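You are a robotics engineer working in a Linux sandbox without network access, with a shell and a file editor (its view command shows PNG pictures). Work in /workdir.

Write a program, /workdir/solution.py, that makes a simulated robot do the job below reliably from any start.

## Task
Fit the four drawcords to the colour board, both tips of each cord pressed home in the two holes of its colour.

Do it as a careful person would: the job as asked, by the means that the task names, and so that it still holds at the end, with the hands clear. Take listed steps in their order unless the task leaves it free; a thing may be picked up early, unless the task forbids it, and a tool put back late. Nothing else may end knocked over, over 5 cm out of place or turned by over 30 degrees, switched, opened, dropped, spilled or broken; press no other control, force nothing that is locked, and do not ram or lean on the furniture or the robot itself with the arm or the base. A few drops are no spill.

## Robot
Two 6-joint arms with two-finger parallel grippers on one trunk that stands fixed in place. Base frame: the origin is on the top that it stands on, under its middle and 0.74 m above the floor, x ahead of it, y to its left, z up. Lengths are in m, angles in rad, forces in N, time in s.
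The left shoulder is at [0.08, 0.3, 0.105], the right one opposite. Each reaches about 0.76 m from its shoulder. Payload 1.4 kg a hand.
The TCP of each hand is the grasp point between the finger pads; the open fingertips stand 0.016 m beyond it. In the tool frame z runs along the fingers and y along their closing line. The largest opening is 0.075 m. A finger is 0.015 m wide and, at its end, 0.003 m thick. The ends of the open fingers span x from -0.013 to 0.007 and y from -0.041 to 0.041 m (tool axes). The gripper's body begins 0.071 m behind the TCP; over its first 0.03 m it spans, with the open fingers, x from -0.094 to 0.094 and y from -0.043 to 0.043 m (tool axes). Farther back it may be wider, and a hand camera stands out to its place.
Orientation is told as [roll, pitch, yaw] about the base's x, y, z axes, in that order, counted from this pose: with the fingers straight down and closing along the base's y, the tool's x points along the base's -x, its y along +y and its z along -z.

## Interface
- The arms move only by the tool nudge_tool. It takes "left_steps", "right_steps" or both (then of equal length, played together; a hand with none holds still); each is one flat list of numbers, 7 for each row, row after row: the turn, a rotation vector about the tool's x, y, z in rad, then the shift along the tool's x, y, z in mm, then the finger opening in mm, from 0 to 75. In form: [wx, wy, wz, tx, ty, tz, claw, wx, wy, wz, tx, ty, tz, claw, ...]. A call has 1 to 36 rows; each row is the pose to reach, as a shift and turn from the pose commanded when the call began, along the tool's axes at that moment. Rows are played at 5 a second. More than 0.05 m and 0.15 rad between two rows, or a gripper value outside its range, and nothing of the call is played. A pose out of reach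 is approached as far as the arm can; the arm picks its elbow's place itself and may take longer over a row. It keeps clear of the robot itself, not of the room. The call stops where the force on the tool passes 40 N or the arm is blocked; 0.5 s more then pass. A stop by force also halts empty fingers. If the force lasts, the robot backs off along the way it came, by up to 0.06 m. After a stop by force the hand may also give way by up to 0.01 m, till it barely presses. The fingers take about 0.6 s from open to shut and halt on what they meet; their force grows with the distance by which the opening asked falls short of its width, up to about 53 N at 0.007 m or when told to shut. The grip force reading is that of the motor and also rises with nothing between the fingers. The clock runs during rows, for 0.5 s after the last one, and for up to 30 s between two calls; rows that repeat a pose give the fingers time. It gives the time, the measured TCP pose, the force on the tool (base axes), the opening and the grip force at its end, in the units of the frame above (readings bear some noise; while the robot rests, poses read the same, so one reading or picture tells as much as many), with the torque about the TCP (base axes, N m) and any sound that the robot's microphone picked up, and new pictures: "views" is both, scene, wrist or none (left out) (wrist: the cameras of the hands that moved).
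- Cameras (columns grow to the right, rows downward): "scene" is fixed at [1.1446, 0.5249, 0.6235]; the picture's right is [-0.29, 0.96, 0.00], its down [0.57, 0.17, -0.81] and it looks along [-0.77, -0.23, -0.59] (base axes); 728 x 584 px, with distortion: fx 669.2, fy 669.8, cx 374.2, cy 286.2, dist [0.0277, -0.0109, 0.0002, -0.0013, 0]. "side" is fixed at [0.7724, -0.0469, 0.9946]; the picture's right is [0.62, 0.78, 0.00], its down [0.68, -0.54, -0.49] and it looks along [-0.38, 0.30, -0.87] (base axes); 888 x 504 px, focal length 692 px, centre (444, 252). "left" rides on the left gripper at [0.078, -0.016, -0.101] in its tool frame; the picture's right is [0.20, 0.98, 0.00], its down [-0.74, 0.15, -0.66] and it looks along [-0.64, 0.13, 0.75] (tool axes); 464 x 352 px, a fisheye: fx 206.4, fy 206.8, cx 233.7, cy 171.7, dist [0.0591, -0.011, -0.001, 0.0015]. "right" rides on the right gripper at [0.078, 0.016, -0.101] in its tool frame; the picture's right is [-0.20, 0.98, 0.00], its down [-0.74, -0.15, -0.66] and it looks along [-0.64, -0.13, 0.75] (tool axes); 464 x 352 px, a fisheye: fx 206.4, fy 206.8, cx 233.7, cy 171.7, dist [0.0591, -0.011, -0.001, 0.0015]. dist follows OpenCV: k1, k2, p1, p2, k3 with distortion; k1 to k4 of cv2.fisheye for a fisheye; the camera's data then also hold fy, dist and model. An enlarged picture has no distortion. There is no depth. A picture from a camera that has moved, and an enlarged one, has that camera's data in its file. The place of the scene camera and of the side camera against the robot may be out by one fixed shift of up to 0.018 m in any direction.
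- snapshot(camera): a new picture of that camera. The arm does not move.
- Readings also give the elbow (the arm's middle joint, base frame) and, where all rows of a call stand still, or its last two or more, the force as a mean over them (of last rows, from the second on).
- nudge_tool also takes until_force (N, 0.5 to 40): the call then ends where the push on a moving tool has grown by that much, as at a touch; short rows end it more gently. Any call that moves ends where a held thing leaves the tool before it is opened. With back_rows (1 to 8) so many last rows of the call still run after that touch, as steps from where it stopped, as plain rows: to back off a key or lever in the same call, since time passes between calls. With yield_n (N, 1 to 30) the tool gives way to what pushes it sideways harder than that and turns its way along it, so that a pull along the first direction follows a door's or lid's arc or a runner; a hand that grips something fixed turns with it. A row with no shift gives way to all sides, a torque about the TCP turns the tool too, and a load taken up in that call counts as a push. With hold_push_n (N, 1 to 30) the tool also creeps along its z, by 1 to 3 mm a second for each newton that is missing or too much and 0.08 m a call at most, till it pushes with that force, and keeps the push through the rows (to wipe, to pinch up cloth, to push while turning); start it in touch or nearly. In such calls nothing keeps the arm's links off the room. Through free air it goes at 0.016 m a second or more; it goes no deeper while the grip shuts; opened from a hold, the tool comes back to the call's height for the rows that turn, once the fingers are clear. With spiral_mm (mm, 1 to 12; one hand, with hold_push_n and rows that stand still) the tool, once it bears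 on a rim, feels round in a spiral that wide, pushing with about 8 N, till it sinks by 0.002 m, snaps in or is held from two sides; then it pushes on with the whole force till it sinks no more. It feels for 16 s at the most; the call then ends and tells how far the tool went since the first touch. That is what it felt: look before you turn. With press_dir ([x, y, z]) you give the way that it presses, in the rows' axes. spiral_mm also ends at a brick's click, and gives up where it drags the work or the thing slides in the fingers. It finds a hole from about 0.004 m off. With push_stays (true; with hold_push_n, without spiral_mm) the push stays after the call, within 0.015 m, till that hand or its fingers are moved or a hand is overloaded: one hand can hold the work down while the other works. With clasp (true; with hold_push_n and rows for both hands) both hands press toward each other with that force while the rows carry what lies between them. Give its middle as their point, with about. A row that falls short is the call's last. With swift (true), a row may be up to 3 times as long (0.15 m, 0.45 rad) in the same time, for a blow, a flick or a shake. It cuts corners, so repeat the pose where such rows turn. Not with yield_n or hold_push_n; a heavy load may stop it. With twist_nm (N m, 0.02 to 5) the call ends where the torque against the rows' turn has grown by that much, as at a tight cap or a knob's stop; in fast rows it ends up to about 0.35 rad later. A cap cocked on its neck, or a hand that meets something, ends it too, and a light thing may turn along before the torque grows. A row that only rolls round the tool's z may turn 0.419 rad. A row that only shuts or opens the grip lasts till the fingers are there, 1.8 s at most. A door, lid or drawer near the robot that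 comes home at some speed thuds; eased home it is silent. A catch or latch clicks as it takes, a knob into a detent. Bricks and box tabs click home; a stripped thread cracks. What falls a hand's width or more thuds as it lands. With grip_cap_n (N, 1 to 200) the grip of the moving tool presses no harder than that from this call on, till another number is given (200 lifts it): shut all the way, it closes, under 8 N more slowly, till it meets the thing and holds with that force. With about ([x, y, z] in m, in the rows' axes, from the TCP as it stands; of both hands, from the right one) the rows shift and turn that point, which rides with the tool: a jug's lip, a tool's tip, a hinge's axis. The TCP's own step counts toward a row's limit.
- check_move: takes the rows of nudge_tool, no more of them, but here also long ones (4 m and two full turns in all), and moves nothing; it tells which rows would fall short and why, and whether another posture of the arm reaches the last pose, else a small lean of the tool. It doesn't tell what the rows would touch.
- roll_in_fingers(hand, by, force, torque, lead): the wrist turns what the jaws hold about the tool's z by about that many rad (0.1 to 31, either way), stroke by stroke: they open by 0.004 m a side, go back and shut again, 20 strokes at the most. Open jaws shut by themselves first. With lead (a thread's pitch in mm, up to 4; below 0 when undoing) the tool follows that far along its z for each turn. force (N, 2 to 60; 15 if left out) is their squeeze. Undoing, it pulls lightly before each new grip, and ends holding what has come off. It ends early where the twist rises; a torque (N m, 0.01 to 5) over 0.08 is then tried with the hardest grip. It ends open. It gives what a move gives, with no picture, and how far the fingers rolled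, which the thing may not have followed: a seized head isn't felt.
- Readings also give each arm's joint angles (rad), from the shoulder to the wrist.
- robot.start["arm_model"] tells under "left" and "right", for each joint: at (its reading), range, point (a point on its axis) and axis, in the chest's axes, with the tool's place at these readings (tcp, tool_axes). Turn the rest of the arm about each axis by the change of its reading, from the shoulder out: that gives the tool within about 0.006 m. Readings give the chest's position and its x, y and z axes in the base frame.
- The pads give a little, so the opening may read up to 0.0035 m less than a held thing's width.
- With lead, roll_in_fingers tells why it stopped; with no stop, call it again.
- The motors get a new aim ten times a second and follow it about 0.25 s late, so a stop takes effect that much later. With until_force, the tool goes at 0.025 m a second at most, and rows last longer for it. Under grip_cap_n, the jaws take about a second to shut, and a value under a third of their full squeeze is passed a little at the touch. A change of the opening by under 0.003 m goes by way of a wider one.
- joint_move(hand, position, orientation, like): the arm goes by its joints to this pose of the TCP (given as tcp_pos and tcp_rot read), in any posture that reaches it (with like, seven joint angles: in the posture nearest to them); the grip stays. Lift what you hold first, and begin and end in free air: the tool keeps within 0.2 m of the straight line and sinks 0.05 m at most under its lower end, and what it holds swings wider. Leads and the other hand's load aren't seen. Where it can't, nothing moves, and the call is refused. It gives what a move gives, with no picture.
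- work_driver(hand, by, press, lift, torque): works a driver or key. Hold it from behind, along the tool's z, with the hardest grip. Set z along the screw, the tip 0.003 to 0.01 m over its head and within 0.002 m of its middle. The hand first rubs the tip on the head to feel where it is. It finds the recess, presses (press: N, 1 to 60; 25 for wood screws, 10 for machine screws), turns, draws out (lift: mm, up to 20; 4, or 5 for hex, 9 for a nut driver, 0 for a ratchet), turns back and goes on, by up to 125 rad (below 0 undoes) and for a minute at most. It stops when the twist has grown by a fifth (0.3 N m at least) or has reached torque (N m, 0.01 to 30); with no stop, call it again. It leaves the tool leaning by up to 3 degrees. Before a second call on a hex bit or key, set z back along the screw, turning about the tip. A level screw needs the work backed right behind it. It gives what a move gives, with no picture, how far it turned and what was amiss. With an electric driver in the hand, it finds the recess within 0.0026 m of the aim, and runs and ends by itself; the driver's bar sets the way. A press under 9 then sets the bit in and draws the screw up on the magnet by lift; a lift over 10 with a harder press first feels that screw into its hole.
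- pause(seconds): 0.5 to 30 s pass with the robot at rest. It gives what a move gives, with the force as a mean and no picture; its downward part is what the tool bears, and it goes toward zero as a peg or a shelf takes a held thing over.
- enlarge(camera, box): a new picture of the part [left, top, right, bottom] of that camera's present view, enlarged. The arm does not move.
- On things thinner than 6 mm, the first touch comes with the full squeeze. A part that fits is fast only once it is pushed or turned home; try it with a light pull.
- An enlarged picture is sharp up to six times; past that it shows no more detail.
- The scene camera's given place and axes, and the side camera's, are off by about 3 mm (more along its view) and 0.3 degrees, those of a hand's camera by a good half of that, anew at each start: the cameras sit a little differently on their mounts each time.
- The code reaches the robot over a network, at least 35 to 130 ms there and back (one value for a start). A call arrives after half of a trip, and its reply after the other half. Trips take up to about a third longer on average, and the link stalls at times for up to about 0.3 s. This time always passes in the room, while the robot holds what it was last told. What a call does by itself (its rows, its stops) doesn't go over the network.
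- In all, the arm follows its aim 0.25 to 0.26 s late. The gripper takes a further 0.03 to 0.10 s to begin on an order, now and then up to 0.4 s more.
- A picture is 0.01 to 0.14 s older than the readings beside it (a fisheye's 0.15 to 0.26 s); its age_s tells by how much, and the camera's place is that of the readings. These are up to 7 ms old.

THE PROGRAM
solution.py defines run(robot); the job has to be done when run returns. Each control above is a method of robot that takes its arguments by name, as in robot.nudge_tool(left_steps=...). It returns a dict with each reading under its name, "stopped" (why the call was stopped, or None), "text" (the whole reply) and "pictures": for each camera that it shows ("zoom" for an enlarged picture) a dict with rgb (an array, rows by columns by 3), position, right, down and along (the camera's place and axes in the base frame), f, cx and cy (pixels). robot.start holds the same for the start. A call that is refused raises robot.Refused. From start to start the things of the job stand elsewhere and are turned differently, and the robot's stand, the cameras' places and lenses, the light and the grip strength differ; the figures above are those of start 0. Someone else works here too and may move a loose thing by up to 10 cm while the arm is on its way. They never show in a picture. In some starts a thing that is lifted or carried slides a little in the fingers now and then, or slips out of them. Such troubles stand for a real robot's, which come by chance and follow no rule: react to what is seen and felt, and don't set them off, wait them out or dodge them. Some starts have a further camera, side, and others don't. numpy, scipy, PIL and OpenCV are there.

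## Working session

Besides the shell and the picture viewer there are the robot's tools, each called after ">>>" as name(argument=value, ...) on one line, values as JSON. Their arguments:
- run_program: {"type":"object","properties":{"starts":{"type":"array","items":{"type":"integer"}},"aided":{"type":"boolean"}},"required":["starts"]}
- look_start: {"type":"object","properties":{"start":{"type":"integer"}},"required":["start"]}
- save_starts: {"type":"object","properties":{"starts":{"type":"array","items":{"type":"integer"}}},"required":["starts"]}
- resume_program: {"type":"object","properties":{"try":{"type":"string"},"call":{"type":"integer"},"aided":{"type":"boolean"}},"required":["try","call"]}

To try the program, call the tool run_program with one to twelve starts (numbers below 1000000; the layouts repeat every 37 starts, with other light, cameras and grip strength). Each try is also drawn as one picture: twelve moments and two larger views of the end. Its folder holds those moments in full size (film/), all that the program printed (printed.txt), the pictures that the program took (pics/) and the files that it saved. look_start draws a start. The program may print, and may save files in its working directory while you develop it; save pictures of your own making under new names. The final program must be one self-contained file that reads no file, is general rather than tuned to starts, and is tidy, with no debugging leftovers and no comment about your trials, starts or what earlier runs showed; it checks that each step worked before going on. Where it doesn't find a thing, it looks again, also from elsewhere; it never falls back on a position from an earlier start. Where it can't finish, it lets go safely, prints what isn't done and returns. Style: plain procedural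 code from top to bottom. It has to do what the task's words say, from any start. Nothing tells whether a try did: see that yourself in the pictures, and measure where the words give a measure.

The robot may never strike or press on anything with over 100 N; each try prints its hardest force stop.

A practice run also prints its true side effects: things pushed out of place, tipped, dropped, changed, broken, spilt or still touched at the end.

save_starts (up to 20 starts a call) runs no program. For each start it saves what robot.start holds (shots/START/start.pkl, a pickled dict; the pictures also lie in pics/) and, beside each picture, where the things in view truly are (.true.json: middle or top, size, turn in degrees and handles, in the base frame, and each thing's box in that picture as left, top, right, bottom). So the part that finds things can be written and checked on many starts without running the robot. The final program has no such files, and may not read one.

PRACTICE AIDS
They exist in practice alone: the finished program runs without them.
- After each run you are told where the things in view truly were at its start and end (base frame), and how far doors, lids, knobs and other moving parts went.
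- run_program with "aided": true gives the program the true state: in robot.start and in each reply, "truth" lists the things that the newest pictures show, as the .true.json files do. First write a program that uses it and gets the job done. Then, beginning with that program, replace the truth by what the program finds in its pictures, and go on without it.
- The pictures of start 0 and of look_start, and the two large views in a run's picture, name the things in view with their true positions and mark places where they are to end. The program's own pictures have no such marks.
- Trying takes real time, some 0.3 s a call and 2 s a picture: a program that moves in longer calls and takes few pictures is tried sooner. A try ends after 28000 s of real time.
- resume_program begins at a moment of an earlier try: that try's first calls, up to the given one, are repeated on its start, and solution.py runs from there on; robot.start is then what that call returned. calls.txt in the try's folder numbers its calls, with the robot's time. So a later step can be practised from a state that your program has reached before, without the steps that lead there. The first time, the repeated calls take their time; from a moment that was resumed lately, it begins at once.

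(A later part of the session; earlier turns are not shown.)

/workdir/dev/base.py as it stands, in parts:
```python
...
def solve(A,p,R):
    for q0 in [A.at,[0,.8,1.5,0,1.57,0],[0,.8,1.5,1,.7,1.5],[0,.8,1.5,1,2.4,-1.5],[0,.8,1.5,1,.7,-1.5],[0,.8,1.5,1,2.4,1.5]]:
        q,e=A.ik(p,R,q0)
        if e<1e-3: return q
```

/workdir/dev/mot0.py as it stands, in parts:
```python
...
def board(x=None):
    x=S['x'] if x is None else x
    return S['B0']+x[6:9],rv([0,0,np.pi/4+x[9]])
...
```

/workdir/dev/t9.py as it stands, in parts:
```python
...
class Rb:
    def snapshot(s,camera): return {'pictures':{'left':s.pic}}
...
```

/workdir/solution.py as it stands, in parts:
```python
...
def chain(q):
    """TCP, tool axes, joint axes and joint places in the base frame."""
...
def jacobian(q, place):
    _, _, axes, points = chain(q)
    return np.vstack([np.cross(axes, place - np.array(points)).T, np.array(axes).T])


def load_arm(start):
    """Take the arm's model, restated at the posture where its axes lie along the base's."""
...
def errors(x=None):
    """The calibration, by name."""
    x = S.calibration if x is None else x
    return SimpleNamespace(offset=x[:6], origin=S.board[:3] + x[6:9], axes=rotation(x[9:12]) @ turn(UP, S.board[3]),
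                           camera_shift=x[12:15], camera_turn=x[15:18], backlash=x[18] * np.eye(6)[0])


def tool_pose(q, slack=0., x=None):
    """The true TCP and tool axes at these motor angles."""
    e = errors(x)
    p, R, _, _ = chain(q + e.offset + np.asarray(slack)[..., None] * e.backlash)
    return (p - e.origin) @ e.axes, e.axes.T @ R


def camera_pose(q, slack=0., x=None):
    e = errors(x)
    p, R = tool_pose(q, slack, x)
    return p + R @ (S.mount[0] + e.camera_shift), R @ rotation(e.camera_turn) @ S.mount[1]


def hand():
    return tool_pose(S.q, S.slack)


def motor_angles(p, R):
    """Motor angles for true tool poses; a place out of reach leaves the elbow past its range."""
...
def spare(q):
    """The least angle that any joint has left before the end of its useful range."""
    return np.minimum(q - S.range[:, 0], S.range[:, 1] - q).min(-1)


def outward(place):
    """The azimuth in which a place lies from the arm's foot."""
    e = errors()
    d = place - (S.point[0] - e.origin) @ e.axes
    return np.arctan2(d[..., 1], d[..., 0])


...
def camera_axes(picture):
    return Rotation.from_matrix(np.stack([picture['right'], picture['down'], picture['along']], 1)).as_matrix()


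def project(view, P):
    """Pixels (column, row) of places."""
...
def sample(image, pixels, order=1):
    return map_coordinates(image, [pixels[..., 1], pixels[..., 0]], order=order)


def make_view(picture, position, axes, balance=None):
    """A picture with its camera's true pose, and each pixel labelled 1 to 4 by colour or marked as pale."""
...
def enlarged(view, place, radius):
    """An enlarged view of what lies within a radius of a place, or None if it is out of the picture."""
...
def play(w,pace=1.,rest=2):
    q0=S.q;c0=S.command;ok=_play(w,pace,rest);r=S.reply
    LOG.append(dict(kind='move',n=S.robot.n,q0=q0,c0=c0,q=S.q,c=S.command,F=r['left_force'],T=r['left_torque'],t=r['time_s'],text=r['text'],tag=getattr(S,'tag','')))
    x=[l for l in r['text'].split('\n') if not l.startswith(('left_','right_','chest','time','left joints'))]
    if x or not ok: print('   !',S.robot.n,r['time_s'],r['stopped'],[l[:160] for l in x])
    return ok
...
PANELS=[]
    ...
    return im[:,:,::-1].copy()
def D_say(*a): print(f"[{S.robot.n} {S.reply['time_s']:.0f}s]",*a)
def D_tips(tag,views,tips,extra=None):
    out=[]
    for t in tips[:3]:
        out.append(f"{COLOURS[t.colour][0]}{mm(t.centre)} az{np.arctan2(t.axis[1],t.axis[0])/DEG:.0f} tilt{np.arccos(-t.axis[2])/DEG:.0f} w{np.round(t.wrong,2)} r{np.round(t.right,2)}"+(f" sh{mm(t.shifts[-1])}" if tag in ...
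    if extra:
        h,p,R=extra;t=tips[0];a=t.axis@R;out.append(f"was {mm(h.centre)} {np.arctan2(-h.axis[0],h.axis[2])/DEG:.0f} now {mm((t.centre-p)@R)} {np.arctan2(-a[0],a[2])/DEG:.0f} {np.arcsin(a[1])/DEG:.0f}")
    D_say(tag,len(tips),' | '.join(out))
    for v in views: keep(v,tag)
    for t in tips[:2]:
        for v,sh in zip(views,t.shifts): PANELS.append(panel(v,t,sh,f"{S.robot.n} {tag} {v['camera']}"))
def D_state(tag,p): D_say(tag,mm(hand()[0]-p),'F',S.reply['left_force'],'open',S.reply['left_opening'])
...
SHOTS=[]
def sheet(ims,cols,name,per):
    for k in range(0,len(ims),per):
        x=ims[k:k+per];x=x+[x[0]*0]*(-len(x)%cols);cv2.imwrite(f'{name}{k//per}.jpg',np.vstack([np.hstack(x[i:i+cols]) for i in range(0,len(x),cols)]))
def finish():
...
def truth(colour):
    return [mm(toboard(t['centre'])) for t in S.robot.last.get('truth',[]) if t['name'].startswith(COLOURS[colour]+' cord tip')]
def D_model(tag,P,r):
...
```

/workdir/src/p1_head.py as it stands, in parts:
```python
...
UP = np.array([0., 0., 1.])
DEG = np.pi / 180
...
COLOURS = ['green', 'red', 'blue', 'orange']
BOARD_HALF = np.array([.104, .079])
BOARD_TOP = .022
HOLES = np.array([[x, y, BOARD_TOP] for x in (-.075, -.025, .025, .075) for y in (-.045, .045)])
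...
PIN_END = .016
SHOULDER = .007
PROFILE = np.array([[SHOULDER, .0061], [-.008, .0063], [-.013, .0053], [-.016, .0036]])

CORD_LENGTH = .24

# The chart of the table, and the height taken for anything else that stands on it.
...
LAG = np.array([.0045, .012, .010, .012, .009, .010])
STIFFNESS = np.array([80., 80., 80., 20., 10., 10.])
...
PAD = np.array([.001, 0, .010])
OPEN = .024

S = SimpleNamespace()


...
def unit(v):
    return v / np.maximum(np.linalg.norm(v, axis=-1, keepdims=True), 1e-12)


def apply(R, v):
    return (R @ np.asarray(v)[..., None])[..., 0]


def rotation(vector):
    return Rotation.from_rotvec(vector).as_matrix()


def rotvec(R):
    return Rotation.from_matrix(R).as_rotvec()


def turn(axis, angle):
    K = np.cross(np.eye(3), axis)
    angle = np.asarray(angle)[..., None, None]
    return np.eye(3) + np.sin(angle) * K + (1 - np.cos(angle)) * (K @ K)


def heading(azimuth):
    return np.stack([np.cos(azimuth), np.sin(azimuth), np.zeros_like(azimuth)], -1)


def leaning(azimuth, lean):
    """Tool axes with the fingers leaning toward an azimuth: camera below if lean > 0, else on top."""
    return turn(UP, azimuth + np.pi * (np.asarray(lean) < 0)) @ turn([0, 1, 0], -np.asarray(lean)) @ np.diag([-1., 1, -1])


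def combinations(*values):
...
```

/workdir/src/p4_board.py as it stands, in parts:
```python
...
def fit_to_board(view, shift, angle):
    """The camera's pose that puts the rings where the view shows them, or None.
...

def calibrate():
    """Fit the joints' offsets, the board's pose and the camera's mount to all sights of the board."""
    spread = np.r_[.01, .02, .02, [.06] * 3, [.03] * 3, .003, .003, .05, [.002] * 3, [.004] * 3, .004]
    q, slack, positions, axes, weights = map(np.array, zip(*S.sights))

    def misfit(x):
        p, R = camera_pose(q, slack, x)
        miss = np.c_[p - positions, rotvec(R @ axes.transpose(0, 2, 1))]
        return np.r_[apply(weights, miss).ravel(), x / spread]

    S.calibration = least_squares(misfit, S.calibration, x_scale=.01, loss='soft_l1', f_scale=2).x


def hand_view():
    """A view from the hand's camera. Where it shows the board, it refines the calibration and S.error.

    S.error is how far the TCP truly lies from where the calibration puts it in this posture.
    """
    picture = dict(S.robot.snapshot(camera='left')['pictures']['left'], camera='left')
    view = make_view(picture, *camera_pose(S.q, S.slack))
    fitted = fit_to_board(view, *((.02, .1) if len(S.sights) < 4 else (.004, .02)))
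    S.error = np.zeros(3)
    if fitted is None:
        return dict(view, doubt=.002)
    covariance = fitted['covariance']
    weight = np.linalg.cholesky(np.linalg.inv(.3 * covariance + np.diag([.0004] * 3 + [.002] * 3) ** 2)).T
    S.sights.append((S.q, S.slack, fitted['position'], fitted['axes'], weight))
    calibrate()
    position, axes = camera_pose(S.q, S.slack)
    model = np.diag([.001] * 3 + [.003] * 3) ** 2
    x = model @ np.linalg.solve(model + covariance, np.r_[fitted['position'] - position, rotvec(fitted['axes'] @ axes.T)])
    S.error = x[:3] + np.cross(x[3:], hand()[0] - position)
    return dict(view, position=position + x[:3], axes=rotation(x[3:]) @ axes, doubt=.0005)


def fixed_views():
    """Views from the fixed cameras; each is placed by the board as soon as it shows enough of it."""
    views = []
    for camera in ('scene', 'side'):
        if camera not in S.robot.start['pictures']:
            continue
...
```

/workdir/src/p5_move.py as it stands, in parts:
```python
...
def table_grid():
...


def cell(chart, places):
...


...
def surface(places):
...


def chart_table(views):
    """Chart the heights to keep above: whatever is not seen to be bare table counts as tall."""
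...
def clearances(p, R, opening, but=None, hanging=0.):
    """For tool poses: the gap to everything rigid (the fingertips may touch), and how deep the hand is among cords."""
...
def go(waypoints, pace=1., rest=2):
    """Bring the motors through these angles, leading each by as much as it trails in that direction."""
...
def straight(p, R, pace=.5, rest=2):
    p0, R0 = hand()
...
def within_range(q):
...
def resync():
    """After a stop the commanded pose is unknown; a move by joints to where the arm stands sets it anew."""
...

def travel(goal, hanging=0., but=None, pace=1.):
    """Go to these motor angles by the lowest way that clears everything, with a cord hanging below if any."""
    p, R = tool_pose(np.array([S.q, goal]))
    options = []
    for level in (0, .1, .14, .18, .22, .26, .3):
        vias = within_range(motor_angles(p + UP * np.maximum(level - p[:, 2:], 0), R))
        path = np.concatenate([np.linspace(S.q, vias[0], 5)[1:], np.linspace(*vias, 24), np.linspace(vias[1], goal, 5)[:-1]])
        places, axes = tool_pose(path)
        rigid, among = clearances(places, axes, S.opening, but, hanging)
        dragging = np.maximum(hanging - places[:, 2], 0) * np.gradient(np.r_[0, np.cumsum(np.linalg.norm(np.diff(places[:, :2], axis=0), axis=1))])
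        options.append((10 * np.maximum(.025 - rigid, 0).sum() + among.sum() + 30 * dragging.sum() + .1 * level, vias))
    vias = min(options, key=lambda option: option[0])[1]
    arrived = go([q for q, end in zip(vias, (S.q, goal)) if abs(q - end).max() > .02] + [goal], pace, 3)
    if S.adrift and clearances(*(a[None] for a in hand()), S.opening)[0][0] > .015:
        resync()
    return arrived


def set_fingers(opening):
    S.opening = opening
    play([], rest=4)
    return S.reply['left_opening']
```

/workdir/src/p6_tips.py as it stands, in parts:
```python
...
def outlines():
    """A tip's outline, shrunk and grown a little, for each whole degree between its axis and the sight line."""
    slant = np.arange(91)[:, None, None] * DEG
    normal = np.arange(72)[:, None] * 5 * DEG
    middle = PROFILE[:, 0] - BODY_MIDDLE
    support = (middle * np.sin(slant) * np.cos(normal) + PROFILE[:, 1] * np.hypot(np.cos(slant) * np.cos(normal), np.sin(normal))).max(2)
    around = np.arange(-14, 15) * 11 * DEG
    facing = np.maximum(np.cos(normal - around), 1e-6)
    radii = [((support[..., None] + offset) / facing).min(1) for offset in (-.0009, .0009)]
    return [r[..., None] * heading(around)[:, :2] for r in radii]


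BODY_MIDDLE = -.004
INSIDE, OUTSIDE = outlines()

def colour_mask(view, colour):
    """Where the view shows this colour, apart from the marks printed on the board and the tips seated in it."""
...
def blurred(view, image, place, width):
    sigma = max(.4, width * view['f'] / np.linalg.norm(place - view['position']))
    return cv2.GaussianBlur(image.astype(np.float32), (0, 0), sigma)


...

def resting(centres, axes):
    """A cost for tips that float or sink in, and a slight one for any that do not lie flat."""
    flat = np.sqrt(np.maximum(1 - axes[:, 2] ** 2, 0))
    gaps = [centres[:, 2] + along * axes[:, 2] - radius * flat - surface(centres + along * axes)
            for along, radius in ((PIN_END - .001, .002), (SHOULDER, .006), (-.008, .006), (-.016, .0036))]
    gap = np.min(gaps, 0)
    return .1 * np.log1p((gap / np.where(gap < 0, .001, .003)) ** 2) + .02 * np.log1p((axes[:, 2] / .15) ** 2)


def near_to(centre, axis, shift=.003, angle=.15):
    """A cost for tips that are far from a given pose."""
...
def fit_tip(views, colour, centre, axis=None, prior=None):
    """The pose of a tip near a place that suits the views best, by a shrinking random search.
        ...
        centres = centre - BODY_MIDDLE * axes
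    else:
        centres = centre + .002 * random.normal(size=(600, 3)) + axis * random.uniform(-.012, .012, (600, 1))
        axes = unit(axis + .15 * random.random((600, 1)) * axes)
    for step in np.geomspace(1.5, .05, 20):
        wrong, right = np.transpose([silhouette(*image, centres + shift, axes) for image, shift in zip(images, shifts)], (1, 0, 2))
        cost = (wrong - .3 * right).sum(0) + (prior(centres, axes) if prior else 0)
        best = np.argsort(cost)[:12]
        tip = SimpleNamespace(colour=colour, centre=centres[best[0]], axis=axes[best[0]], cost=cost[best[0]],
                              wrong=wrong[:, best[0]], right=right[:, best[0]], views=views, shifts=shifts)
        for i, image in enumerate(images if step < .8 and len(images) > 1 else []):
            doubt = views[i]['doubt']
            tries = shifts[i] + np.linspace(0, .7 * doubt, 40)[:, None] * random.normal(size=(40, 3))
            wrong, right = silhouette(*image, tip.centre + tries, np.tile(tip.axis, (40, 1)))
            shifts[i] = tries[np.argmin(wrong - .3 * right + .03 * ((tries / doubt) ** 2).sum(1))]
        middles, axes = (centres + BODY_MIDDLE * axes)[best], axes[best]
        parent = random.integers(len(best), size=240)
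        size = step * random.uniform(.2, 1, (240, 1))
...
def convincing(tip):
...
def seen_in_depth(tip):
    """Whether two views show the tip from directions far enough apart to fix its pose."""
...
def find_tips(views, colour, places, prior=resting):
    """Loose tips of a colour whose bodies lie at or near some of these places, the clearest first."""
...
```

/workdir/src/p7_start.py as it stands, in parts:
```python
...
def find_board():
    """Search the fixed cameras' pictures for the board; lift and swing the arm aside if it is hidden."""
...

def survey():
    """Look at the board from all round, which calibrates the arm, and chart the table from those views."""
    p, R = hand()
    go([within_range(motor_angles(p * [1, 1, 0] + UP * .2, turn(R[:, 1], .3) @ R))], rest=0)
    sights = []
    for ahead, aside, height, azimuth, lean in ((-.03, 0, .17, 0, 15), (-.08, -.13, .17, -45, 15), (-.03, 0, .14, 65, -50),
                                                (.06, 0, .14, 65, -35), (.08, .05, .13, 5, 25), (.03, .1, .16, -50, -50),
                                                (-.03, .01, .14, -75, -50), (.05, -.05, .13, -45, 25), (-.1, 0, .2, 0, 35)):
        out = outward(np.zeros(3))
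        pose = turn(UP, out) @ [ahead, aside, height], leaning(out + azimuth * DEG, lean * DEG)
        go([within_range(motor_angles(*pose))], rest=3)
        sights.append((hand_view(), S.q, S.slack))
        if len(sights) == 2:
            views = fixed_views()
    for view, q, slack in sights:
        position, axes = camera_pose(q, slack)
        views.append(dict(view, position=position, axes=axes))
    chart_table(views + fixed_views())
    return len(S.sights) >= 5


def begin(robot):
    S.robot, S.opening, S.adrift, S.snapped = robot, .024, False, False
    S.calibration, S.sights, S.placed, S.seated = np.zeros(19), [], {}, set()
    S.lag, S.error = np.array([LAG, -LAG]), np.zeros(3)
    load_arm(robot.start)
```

View /workdir/viz/m1.png

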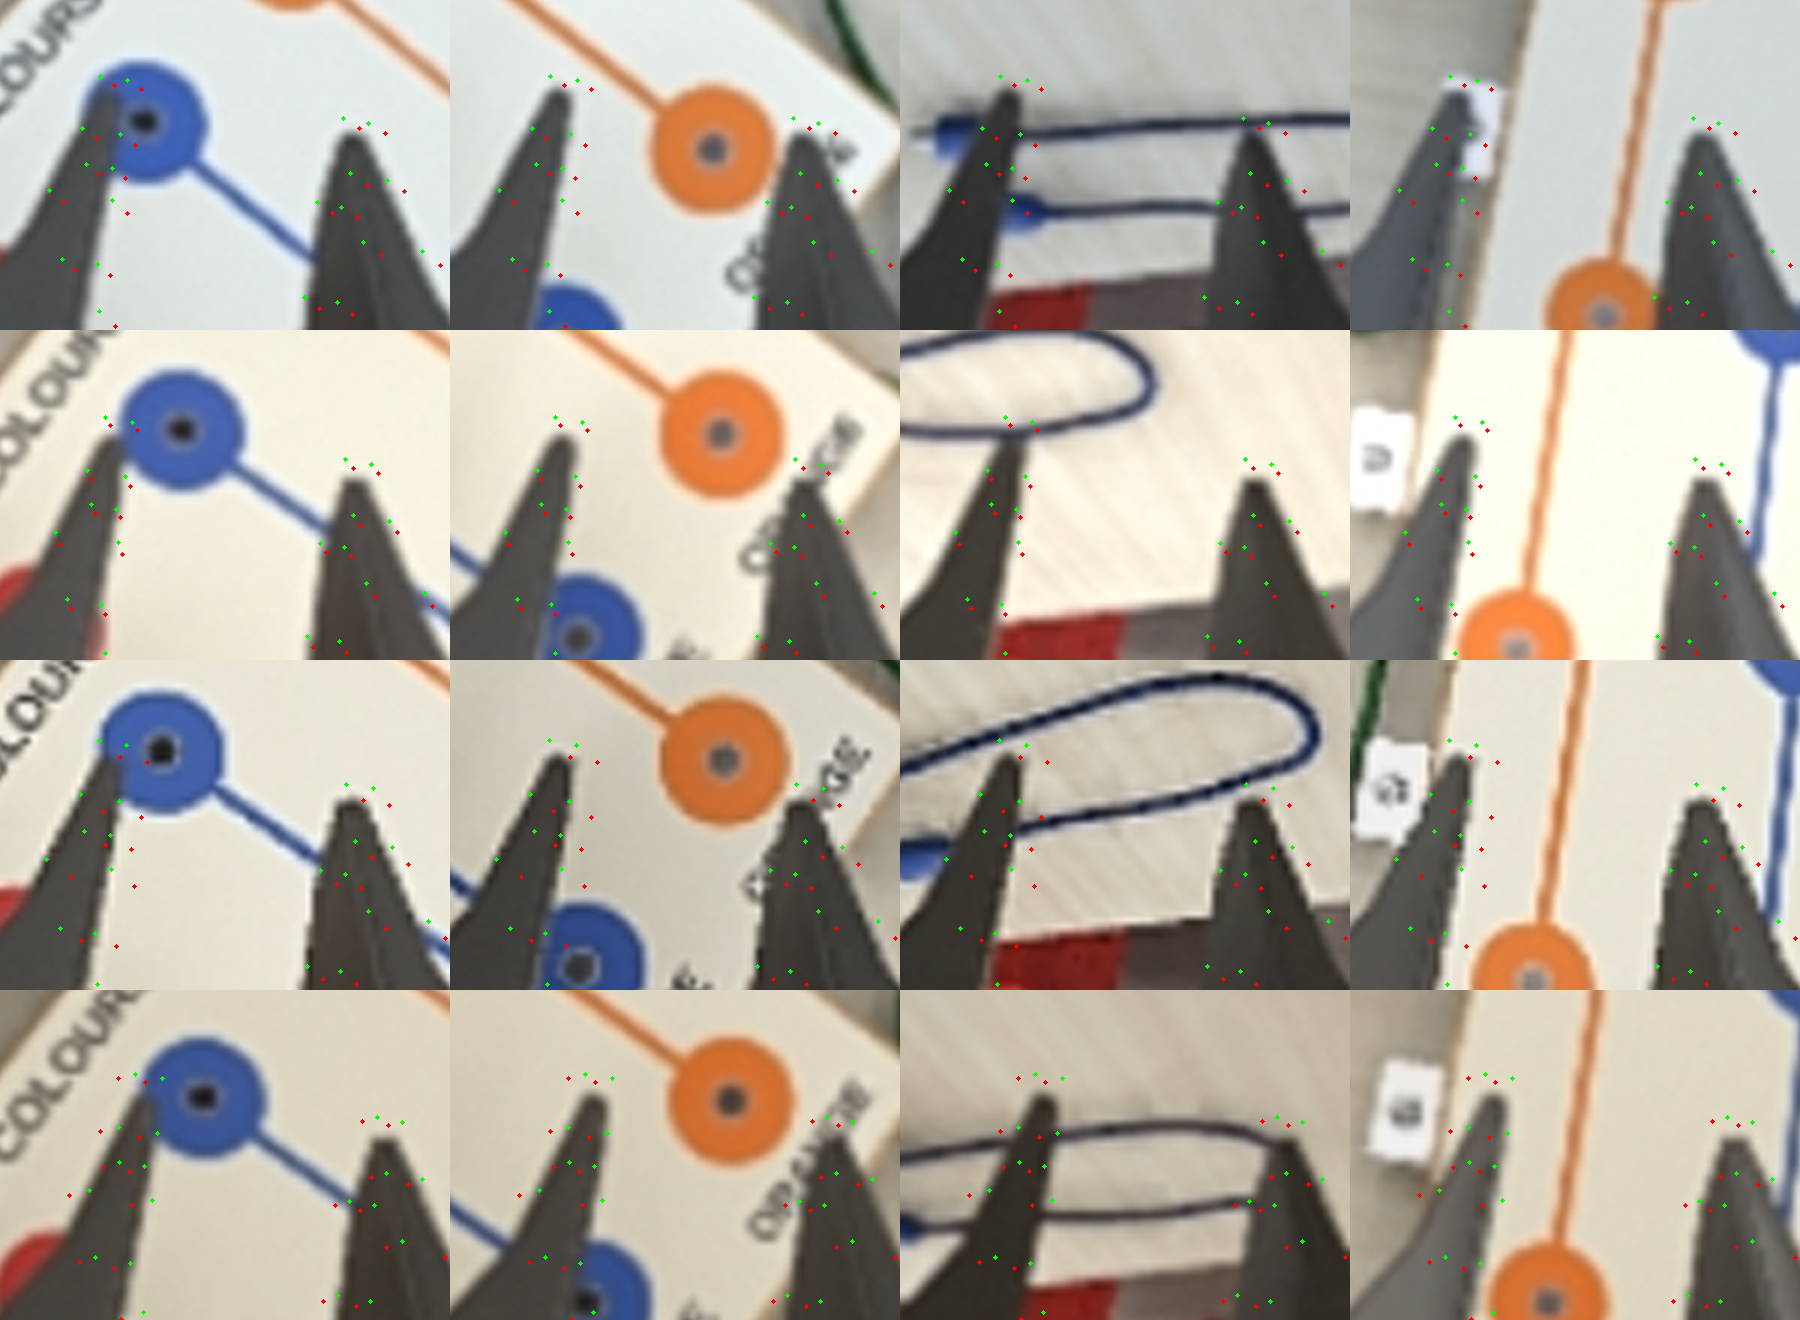

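```bash
cd /workdir && python3 - <<'E'
def sub(p,a,b):
    s=open(p).read();assert s.count(a)==1,(p,a,s.count(a));open(p,'w').write(s.replace(a,b))
p='src/p4_board.py'
s=open(p).read();i=s.index('def calibrate():')
s=s[:i]+'''def calibrate():
    """Fit the joints' offsets, the board's pose and the camera's mount to all sights of the board.

    Gives how far each sight is from that fit, in standard deviations.
    """
    spread = np.r_[.01, .02, .02, [.06] * 3, [.03] * 3, .003, .003, .05, [.002] * 3, [.004] * 3, .004]
    q, slack, positions, axes, weights = map(np.array, zip(*S.sights))

    def misfit(x):
        p, R = camera_pose(q, slack, x)
        miss = np.c_[p - positions, rotvec(R @ axes.transpose(0, 2, 1))]
        return np.r_[x / spread, apply(weights, miss).ravel()]

    fit = least_squares(misfit, S.calibration, x_scale=.01, loss='soft_l1', f_scale=2)
    S.calibration = fit.x
    return np.linalg.norm(fit.fun[len(spread):].reshape(-1, 6), axis=1)


def hand_view(rough=False):
    """A view from the hand's camera. Where it shows the board, it refines the calibration and S.error.

    S.error is how far the TCP truly lies from where the calibration puts it in this posture.
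    """
    if (abs(S.command - S.q) > 2.5 * LAG).any():
        play([], rest=3)
    picture = dict(S.robot.snapshot(camera='left')['pictures']['left'], camera='left')
    view = make_view(picture, *camera_pose(S.q, S.slack))
    fitted = fit_to_board(view, *((.02, .1) if rough else (.004, .02)))
    S.error = np.zeros(3)
    if fitted is None:
        return dict(view, doubt=.002)
    covariance = fitted['covariance']
    if all(abs(sight[0] - S.q).max() > .05 for sight in S.sights):
        weight = np.linalg.cholesky(np.linalg.inv(.3 * covariance + np.diag([.0004] * 3 + [.002] * 3) ** 2)).T
        S.sights.append((S.q, S.slack, fitted['position'], fitted['axes'], weight))
        calibrate()
    position, axes = camera_pose(S.q, S.slack)
    model = np.diag([.001] * 3 + [.003] * 3) ** 2
    x = model @ np.linalg.solve(model + covariance, np.r_[fitted['position'] - position, rotvec(fitted['axes'] @ axes.T)])
    S.error = x[:3] + np.cross(x[3:], hand()[0] - position)
    return dict(view, position=position + x[:3], axes=rotation(x[3:]) @ axes, doubt=.0005)


def fixed_views():
    """New views from the fixed cameras; each is placed by the board as soon as it shows enough of it."""
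    for camera in ('scene', 'side'):
        if camera not in S.robot.start['pictures']:
            continue
        picture = dict(S.robot.snapshot(camera=camera)['pictures'][camera], camera=camera, doubt=.0005)
        if camera in S.fixed:
            S.fixed[camera] = make_view(picture, S.fixed[camera]['position'], S.fixed[camera]['axes'])
            continue
        axes = turn(UP, S.board[3])
        view = make_view(picture, (picture['position'] - S.board[:3]) @ axes, axes.T @ camera_axes(picture))
        view = fit_to_board(view, .03, .03)
        zoom = view and enlarged(view, UP * BOARD_TOP, .11)
        fitted = zoom and fit_to_board(zoom, .005, .005)
        if fitted and np.trace(fitted['covariance'][3:, 3:]) < .003 ** 2:
            S.fixed[camera] = dict(view, position=fitted['position'], axes=fitted['axes'] @ zoom['axes'].T @ view['axes'])
    return list(S.fixed.values())


'''
open(p,'w').write(s)

p='src/p5_move.py'
s=open(p).read();i=s.index('def travel(');j=s.index('def set_fingers')
s=s[:i]+'''def travel(goal, hanging=0., but=None, pace=1.):
    """Go to these motor angles by the lowest way that clears everything, with a cord hanging below if any."""
    p, R = tool_pose(np.array([S.q, goal]))
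    corners = [p.mean(0), [p[1, 0] - .03, p[0, 1], p[:, 2].max()], [p[0, 0] - .03, p[1, 1], p[:, 2].max()]]
    options = []
    for level in (0, .1, .14, .18, .22, .26, .3):
        ends = within_range(motor_angles(p + UP * np.maximum(level - p[:, 2:], 0), R))
        bends = [ends.mean(0)] + [within_range(motor_angles(np.maximum(corner, [-9, -9, level]), tool_pose(ends.mean(0))[1]))
                                  for corner in corners]
        for k, bend in enumerate(bends if level else bends[:1]):
            vias = [S.q, ends[0], bend, ends[1], goal]
            path = np.concatenate([np.linspace(a, b, n)[1:] for a, b, n in zip(vias, vias[1:], (5, 13, 13, 5))])[:-1]
            places, axes = tool_pose(path)
            rigid, among = clearances(places, axes, S.opening, but, hanging)
            dragging = np.maximum(hanging - places[1:, 2], 0) * np.linalg.norm(np.diff(places[:, :2], axis=0), axis=1)
            cost = 10 * np.maximum(.025 - rigid, 0).sum() + among.sum() + 30 * dragging.sum() + .1 * level + .02 * (k > 0)
            options.append((cost, vias))
    vias = min(options, key=lambda option: option[0])[1]
    arrived = go([q for q in vias[1:-1] if min(abs(q - S.q).max(), abs(q - goal).max()) > .02] + [goal], pace, 3)
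    if S.adrift and clearances(*(a[None] for a in hand()), S.opening)[0][0] > .015:
        resync()
    return arrived


'''+s[j:]
open(p,'w').write(s)

p='src/p6_tips.py'
sub(p,'''    normal = np.arange(72)[:, None] * 5 * DEG
    middle = PROFILE[:, 0] - BODY_MIDDLE
    support = (middle * np.sin(slant) * np.cos(normal) + PROFILE[:, 1] * np.hypot(np.cos(slant) * np.cos(normal), np.sin(normal))).max(2)
    around = np.arange(-14, 15) * 11 * DEG
    facing = np.maximum(np.cos(normal - around), 1e-6)
    radii = [((support[..., None] + offset) / facing).min(1) for offset in (-.0009, .0009)]
    return [r[..., None] * heading(around)[:, :2] for r in radii]


BODY_MIDDLE = -.004
''','''    normal = np.arange(72)[:, None] * 5 * DEG
    along = (PROFILE[:, 0] - BODY_MIDDLE) * np.sin(slant) * np.cos(normal)
    support = (along + PROFILE[:, 1] * np.hypot(np.cos(slant) * np.cos(normal), np.sin(normal))).max(2)
    around = np.arange(-14, 15) * np.interp(slant, [20 * DEG, 40 * DEG], [360 / 29, 11]) * DEG
    facing = np.maximum(np.cos(normal - around), 1e-6)
    radii = [((support[..., None] + offset) / facing).min(1) for offset in (-.0009, .0009)]
    return [r[..., None] * heading(around[:, 0])[..., :2] for r in radii]


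''')
sub(p,'''def resting(centres, axes):
    """A cost for tips that float or sink in, and a slight one for any that do not lie flat."""
    flat = np.sqrt(np.maximum(1 - axes[:, 2] ** 2, 0))
    gaps = [centres[:, 2] + along * axes[:, 2] - radius * flat - surface(centres + along * axes)
            for along, radius in ((PIN_END - .001, .002), (SHOULDER, .006), (-.008, .006), (-.016, .0036))]
    gap = np.min(gaps, 0)
    return .1 * np.log1p((gap / np.where(gap < 0, .001, .003)) ** 2) + .02 * np.log1p((axes[:, 2] / .15) ** 2)
''','''def ground_gap(centres, axes):
    """How far tips in these poses are above the table or the board; a pin may be in a hole."""
    flat = np.sqrt(np.maximum(1 - axes[..., 2] ** 2, 0))
    gaps = [centres[..., 2] + along * axes[..., 2] - radius * flat - surface(centres + along * axes)
            for along, radius in ((PIN_END - .001, .002), (SHOULDER, .006), (-.008, .006), (-.016, .0036))]
    pins = centres + (PIN_END - .004) * axes
    in_hole = np.linalg.norm(pins[..., None, :2] - HOLES[:, :2], axis=-1).min(-1) < .003
    gaps[0] = np.where(in_hole, np.maximum(gaps[0], 0), gaps[0])
    return np.min(gaps, 0)


def resting(centres, axes):
    """A cost for tips that float or sink in, and a slight one for any that do not lie flat."""
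    gap = ground_gap(centres, axes)
    return .1 * np.log1p((gap / np.where(gap < 0, .001, .003)) ** 2) + .02 * np.log1p((axes[:, 2] / .15) ** 2)


def dangling(centres, axes):
    """A cost for tips whose pins do not point down."""
    return .3 * (1 + axes[:, 2])
''')
sub('src/p1_head.py','''[-.016, .0036]])
''','''[-.016, .0036]])
BODY_MIDDLE = -.004
TIP_RADIUS, CORD_RADIUS = .006, .002
''')
s=open('src/p7_start.py').read();i=s.index('def survey():')
s=s[:i]+'''def survey():
    """Look at the board from all round, which calibrates the arm, and chart the table from those views."""
    p, R = hand()
    go([within_range(motor_angles(p + UP * .06, turn(R[:, 1], -.3) @ R))], rest=0)
    sights = []
    for ahead, aside, height, azimuth, lean in ((-.03, 0, .17, 0, 15), (-.08, -.13, .17, -45, 15), (-.03, 0, .14, 65, -50),
                                                (.06, 0, .14, 65, -35), (.05, .05, .14, 5, 20), (.03, .1, .16, -50, -50),
                                                (-.03, .01, .14, -75, -50), (.05, -.05, .13, -45, 25), (-.1, 0, .2, 0, 35)):
        out = outward(np.zeros(3))
        pose = turn(UP, out) @ [ahead, aside, height], leaning(out + azimuth * DEG, lean * DEG)
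        go([within_range(motor_angles(*pose))], rest=4)
        sights.append((hand_view(rough=True), S.q, S.slack))
        if len(sights) == 2:
            views = fixed_views()
    while len(S.sights) > 5 and calibrate().max() > 7:
        del S.sights[calibrate().argmax()]
    D_say('survey', len(S.sights), calibrate().round(1), mm(S.calibration))  #D
    for view, q, slack in sights:
        position, axes = camera_pose(q, slack)
        views.append(dict(view, position=position, axes=axes))
    chart_table(views + fixed_views())
    return len(S.sights) >= 5


def begin(robot):
    S.robot, S.opening, S.adrift, S.snapped = robot, OPEN, False, False
    S.calibration, S.sights, S.fixed, S.seated = np.zeros(19), [], {}, set()
    S.lag, S.error = np.array([LAG, -LAG]), np.zeros(3)
    S.lying, S.failed = [np.zeros((0, 3))] * 4, []
    load_arm(robot.start)


'''
open('src/p7_start.py','w').write(s)
E
cat > src/p8_task.py <<'E'
# ---------------------------------------------------------------- looking for a cord

def free_holes(colour):
    return [k for k in (2 * colour, 2 * colour + 1) if k not in S.seated]


def standing_place(hole):
    """Where a cord's second tip is to stand until it is fitted to this hole."""
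    return HOLES[hole] * [1, .5, 1]


def places_round(place, reach, heights, step=.003):
    span = np.arange(-reach, reach + step / 2, step)
    return np.stack(combinations(place[0] + span, place[1] + span, np.arange(*heights, step)), 1)


def close_views(place, radius):
    """Enlarged views of a place from the fixed cameras and, if it is near, from the hand's."""
    views = list(S.fixed.values())
    if np.linalg.norm(camera_pose(S.q)[0] - place) < .33:
        views.append(hand_view())
    return [zoom for zoom in (enlarged(view, place, radius) for view in views) if zoom]


def viewpoint(place, earlier=()):
    """Motor angles from which the hand's camera looks down on a place, from a side not yet used."""
    azimuth, lean, distance = combinations(np.arange(-90, 91, 15) * DEG, np.r_[-60:-25:10, 0:35:10] * DEG, [.22, .27, .32])
    R = leaning(outward(place) + azimuth, lean)
    sight = R @ unit(np.array([-.45, .1, .89]))
    p = place - sight * distance[:, None] - R @ S.mount[0]
    q = motor_angles(p, R)
    rigid, among = clearances(p, R, S.opening)
    cost = 10 * (spare(q) < .04) + 10 * (rigid < .04) + 60 * among + 3 * distance + sight[:, 2] + .1 * abs(q - S.q).sum(1)
    for position in earlier:
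        cost += 15 * np.maximum(sight @ unit(place - position) - .8, 0)
    return within_range(q[cost.argmin()])


def stand_back(aside=0.):
    """Draw the arm up and back, out of the cameras' way."""
    out = outward(np.zeros(3))
    travel(within_range(motor_angles(turn(UP, out) @ [-.13, aside, .23], leaning(out + 3 * aside, 25 * DEG))))


def chart_cords(views):
    """Add to S.lying the places where these views show the cords that have no tip in the board."""
    places = table_grid()[S.open_table > -.01]
    places[:, 2] = surface(places) + CORD_RADIUS
    for view in views:
        near = places[np.linalg.norm(places - view['position'], axis=1) < (.4 if view['camera'] == 'left' else 9)]
        pixels = project(view, near)
        for colour in range(4):
            if len(free_holes(colour)) == 2:
                S.lying[colour] = np.r_[S.lying[colour], near[sample(colour_mask(view, colour), pixels, 0) > 0]]


def overview(aside=0.):
    stand_back(aside)
    views = fixed_views() + [hand_view()]
    S.lying = [np.zeros((0, 3))] * 4
    chart_cords(views)
    D_chart()  #D
    return views


def lies_on_board(colour):
    points = S.lying[colour]
    return len(np.unique(points[(abs(points[:, :2]) < BOARD_HALF - .005).all(1)], axis=0)) > 8


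def examine(colour, place):
    """The loose tips of a colour round a place, looked at from more sides until their poses are sure."""
    places = places_round(place, .06, (.006, .09))
    height = places[:, 2] - surface(places)
    views, tips = [], []
    for look in range(4):
        views = [view for view in views if view['camera'] == 'left']
        if look:
            travel(viewpoint(place, [view['position'] for view in views]))
        views += close_views(place, .07)
        tips = find_tips(views, colour, places[(height > .002) & (height < (.032 if look < 2 else .09))]) if views else []
        tips = [tip for tip in tips if ground_gap(tip.centre, tip.axis) < .007] or tips
        D_tips('examine', views, tips)  #D
        sure = [tip for tip in tips if seen_in_depth(tip) or (tip.centre[2] < .009 and abs(tip.axis[2]) < .2 and len(free_holes(colour)) == 2)]
        if sure or (look and not tips):
            return sure
    return tips


def locate(colour, views):
    """The loose tips of a cord: by these views, then with the arm out of the way on either side, then from all round."""
    table = table_grid()[S.open_table > -.03]
    table[:, 2] = surface(table) + TIP_RADIUS
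    axes = turn(UP, outward(np.zeros(3)))
    spots = [axes @ [*xy, 0] for xy in ((0, 0), (-.1, -.2), (.15, -.1), (.22, .1), (0, .2), (-.15, -.05))]
    for attempt in range(3 + len(spots)):
        if attempt > 2:
            travel(viewpoint(spots[attempt - 3]))
            views = [hand_view()]
            chart_cords(views)
        elif attempt:
            views = overview(.13 * (-1) ** attempt)
        found = []
        for view in views:
            if view['camera'] != 'left':
                found += find_tips([view], colour, table)
            elif not found:
                found += find_tips([view], colour, table[np.linalg.norm(table - view['position'], axis=1) < .35])
        found.sort(key=lambda tip: tip.cost)
        D_tips('rough', [], found)  #D
        for _ in range(2):
            group = [tip.centre for tip in found if np.linalg.norm(tip.centre - found[0].centre) < .07]
            tips = examine(colour, np.mean(group, 0)) if group else []
            if tips:
                return tips[:len(free_holes(colour))]
            found = [tip for tip in found if np.linalg.norm(tip.centre - found[0].centre) >= .07]
    return []


# ---------------------------------------------------------------- gripping

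def tool_axes(azimuth):
    """Tool axes all round from an azimuth, at all leans, with the closing line level or tilted; and that tilt."""
    turns, lean, tilt = combinations(np.arange(0, 360, 10) * DEG, np.arange(-50, 51, 5) * DEG, np.arange(-30, 31, 10) * DEG)
    return turn(UP, azimuth + turns) @ turn([1, 0, 0], tilt) @ turn([0, 1, 0], -lean) @ np.diag([-1., 1, -1]), tilt


def slant_of(axis):
    """The angle from the fingers to an axis in tool axes; positive where it runs off away from the camera."""
    return np.arctan2(-axis[..., 0], axis[..., 2])


def grip_place(thing, R):
    """The TCP that puts the pads on the back of a tip's straight part, or on a cord, the fingertips just off the ground."""
    along = np.interp(abs(slant_of(thing.axis @ R)), np.array([34, 39, 55, 70]) * DEG, [-.006, -.0085, -.0085, -.003])
    p = thing.centre + (thing.radius == TIP_RADIUS) * along[..., None] * thing.axis - R @ PAD
    corners = [(p + R @ [x, side * thing.radius, .0155])[..., 2] for x in (-.005, .0055) for side in (-1, 1)]
    return p + UP * np.clip(surface(thing.centre) + .0005 - np.min(corners, 0), 0, .012)[..., None]


def grips(thing, slants):
    """Reachable, clear tool poses that take a tip or a piece of cord between the pads, each with a cost."""
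    standing = thing.axis[2] < -.5
    R, tilt = tool_axes(np.arctan2(thing.axis[1], thing.axis[0]))
    slant, skew = slant_of(thing.axis @ R), abs(np.arcsin(R[:, :, 1] @ thing.axis))
    p = grip_place(thing, R)
    back = -R[:, :, 2] if standing else np.tile(UP, (len(R), 1))
    room = np.minimum(spare(motor_angles(p, R)), spare(motor_angles(p + .035 * back, R)))
    cost = 6 * skew ** 2 + (.3 if standing else 3) * tilt ** 2 + np.maximum(.2 - room, 0)
    keep = (slant > slants[0]) & (slant < slants[1]) & (skew < (22 if standing else 11) * DEG) & (room > .03)
    p, R, back, slant, cost = p[keep], R[keep], back[keep], slant[keep], cost[keep]
    if not keep.any():
        return []
    for distance in (0, .018, .035):
        rigid, among = clearances(p + distance * back, R, OPEN, thing.colour if standing else None)
        cost += np.where(rigid > .0015, 30 * np.maximum(.005 - rigid, 0) + 5 * among, np.inf)
    own = S.lying[thing.colour]
    clutter = [own[np.linalg.norm(np.cross(own - thing.centre, thing.axis), axis=1) > thing.radius + .009], np.full((1, 3), 9.)]
    clutter += [points for colour, points in enumerate(S.lying) if colour != thing.colour]
    jaws = np.stack(combinations([-.002, .006], np.linspace(-.015, .015, 7), [.014]), 1)
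    gap = cKDTree(np.concatenate(clutter)).query(p[:, None] + jaws @ R.transpose(0, 2, 1))[0].min(1)
    cost += 300 * np.maximum(.005 - gap, 0)
    for place, axes in S.failed:
        cost += .5 * (np.linalg.norm(p - place, axis=1) < .015) * (np.linalg.norm(rotvec(R @ axes.T), axis=1) < .25)
    return [SimpleNamespace(thing=thing, p=p[i], R=R[i], back=back[i], slant=slant[i], cost=cost[i])
            for i in np.nonzero(np.isfinite(cost))[0]]


def fitting_grip(tips):
    """The best grip from which one of these tips can go straight into a hole, or None."""
    colour = tips[0].colour
    options = [grip for tip in tips for grip in grips(tip, (17 * DEG, 44 * DEG))]
    for grip in options:
        grip.cost += 4 * (grip.slant - 32 * DEG) ** 2
    if len(free_holes(colour)) == 1:
        axis = np.array([-np.sin(32 * DEG), 0, np.cos(32 * DEG)])
        pose = seating_pose(SimpleNamespace(centre=PAD + .006 * axis, axis=axis), free_holes(colour)[0])
        for grip in options if pose else []:
            grip.cost += .15 * np.linalg.norm(rotvec(grip.R @ pose.R.T))
    return min((grip for grip in options if grip.cost < 1.2), key=lambda grip: grip.cost, default=None)


def take(grip):
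    """Go to a grip, look once more, and close the fingers. Gives what is held, in tool axes, or None."""
    thing, R = grip.thing, grip.R
    S.opening = OPEN
    if not travel(motor_angles(grip.p + .035 * grip.back, R), but=thing.colour if thing.axis[2] < -.5 else None):
        return None
    if thing.radius == TIP_RADIUS:
        stay = near_to(thing.centre, thing.axis)
        views = close_views(thing.centre, .03)
        again = views and fit_tip(views, thing.colour, thing.centre, thing.axis, lambda c, a: stay(c, a) + resting(c, a))
        D_tips('again', views, [again] if views else [])  #D
        if not views or not convincing(again) or np.linalg.norm(again.centre - thing.centre) > .012 or again.axis @ thing.axis < .96:
            return None
        thing = again
        thing.centre = again.centre + again.shifts[-1] * (views[-1]['camera'] == 'left') - S.error
    p = grip_place(thing, R)
    low = thing.centre[2] - surface(thing.centre) < .009
    straight(p + .014 * grip.back, R)
    straight(p - UP * .004 * low, R, .25)
    D_state('down', p)  #D
    width = set_fingers(0)
    D_state('shut', p)  #D
    if abs(width - 2 * thing.radius + .001) > .0024:
        let_go(grip.back)
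        return None
    tcp, R = hand()
    if low:
        tcp[2] = p[2]
    return SimpleNamespace(colour=thing.colour, centre=(thing.centre - tcp) @ R * [1, 0, 1],
                           axis=unit(thing.axis @ R * [1, 0, 1]), width=width)


def still_held(held):
    return abs(S.reply['left_opening'] - held.width) < .002


def ease():
    play([S.q + S.lag.mean(0)], .5)


def let_go(back):
    """Ease off, open the fingers a little and draw them away."""
    ease()
    set_fingers(OPEN)
    p, R = hand()
    straight(p + .06 * back, R)


def lift(height):
    p, R = hand()
    straight(p * [1, 1, 0] + UP * height, R, .7, 0)


# ---------------------------------------------------------------- laying a cord where its tips can be gripped

def cord_pieces(tip):
    """Straight pieces of the cord that lies by this tip, flat on the table."""
    points = S.lying[tip.colour]
    distance = np.linalg.norm(points - tip.centre, axis=1)
    points = points[(distance > .06) & (distance < .16) & (abs(points[:, :2]) > BOARD_HALF + .02).any(1)]
    pieces = []
    for point in points:
        near = points[np.linalg.norm(points - point, axis=1) < .012]
        if len(near) < 7 or any(np.linalg.norm(piece.centre - point) < .012 for piece in pieces):
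            continue
        spread, axes = np.linalg.eigh(np.cov(near.T))
        if spread[2] > 5 * spread[1] and np.linalg.norm(near.mean(0) - point) < .003:
            pieces.append(SimpleNamespace(colour=tip.colour, centre=near.mean(0), axis=axes[:, 2], radius=CORD_RADIUS))
    return pieces


def lay_out(grip, tips):
    """A turn and a shift that bring a gripped cord onto free table with a tip easy to grip, and their cost; or None."""
    tip = grip.thing if grip.thing.radius == TIP_RADIUS else tips[0]
    span = np.arange(-.27, .28, .015)
    x, y, azimuth = combinations(span, span, np.arange(-90, 91, 15) * DEG)
    goal = np.c_[x, y, x * 0 + TIP_RADIUS]
    cost = azimuth ** 2 * .3 + np.hypot(x, y)
    azimuth = azimuth + outward(goal)
    R = turn(UP, azimuth - np.arctan2(tip.axis[1], tip.axis[0]))
    shift = goal - R @ (tip.centre * [1, 1, 0] + UP * (TIP_RADIUS + surface(grip.thing.centre)))
    later = spare(motor_angles(goal + UP * .004, leaning(azimuth, 50 * DEG + 0 * azimuth)))
    cost += 3 * np.maximum(.25 - later, 0) + (later < .05)
    room = [spare(motor_angles(R @ grip.p + shift + UP * height, R @ grip.R)) for height in (0, .1)]
    cost += np.maximum(.2 - np.min(room, 0), 0)
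    patch = np.stack(combinations(np.arange(-.15, .041, .019), np.arange(-.025, .026, .0125), [0]), 1)
    patch = goal[:, None] + patch @ turn(UP, azimuth).transpose(0, 2, 1)
    others = np.array([other.centre for other in tips]) @ R.transpose(0, 2, 1) + shift[:, None]
    patch = np.concatenate([patch, others, (R @ grip.p + shift)[:, None]], 1)
    keep = (np.min(room, 0) > .03) & (cell(S.open_table, patch).min(1) > .03)
    keep &= (abs(patch[..., :2]) > BOARD_HALF + .025).any(2).all(1)
    keep &= y * np.sin(outward(np.zeros(3))) < 0
    if not keep.any():
        return None
    clutter = np.concatenate([np.full((1, 3), 9.)] + [points for colour, points in enumerate(S.lying) if colour != tip.colour])
    cost = cost[keep] + 30 * np.maximum(.035 - cKDTree(clutter).query(patch[keep])[0].min(1), 0)
    i = cost.argmin()
    return SimpleNamespace(grip=grip, R=R[keep][i], shift=shift[keep][i], cost=cost[i] + grip.cost)


def lay_down(plan, held, tips):
    """Carry a gripped cord, let its hanging tips land and draw the rest out flat from there."""
    grip = plan.grip
    p, R = plan.R @ grip.p + plan.shift, plan.R @ grip.R
    hanging = [plan.R @ tip.centre + plan.shift for tip in tips if tip is not grip.thing]
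    away = (np.mean(hanging, 0) - p) * [1, 1, 0] if hanging else -.03 * plan.R @ grip.thing.axis * [1, 1, 0]
    away += .03 * unit(away)
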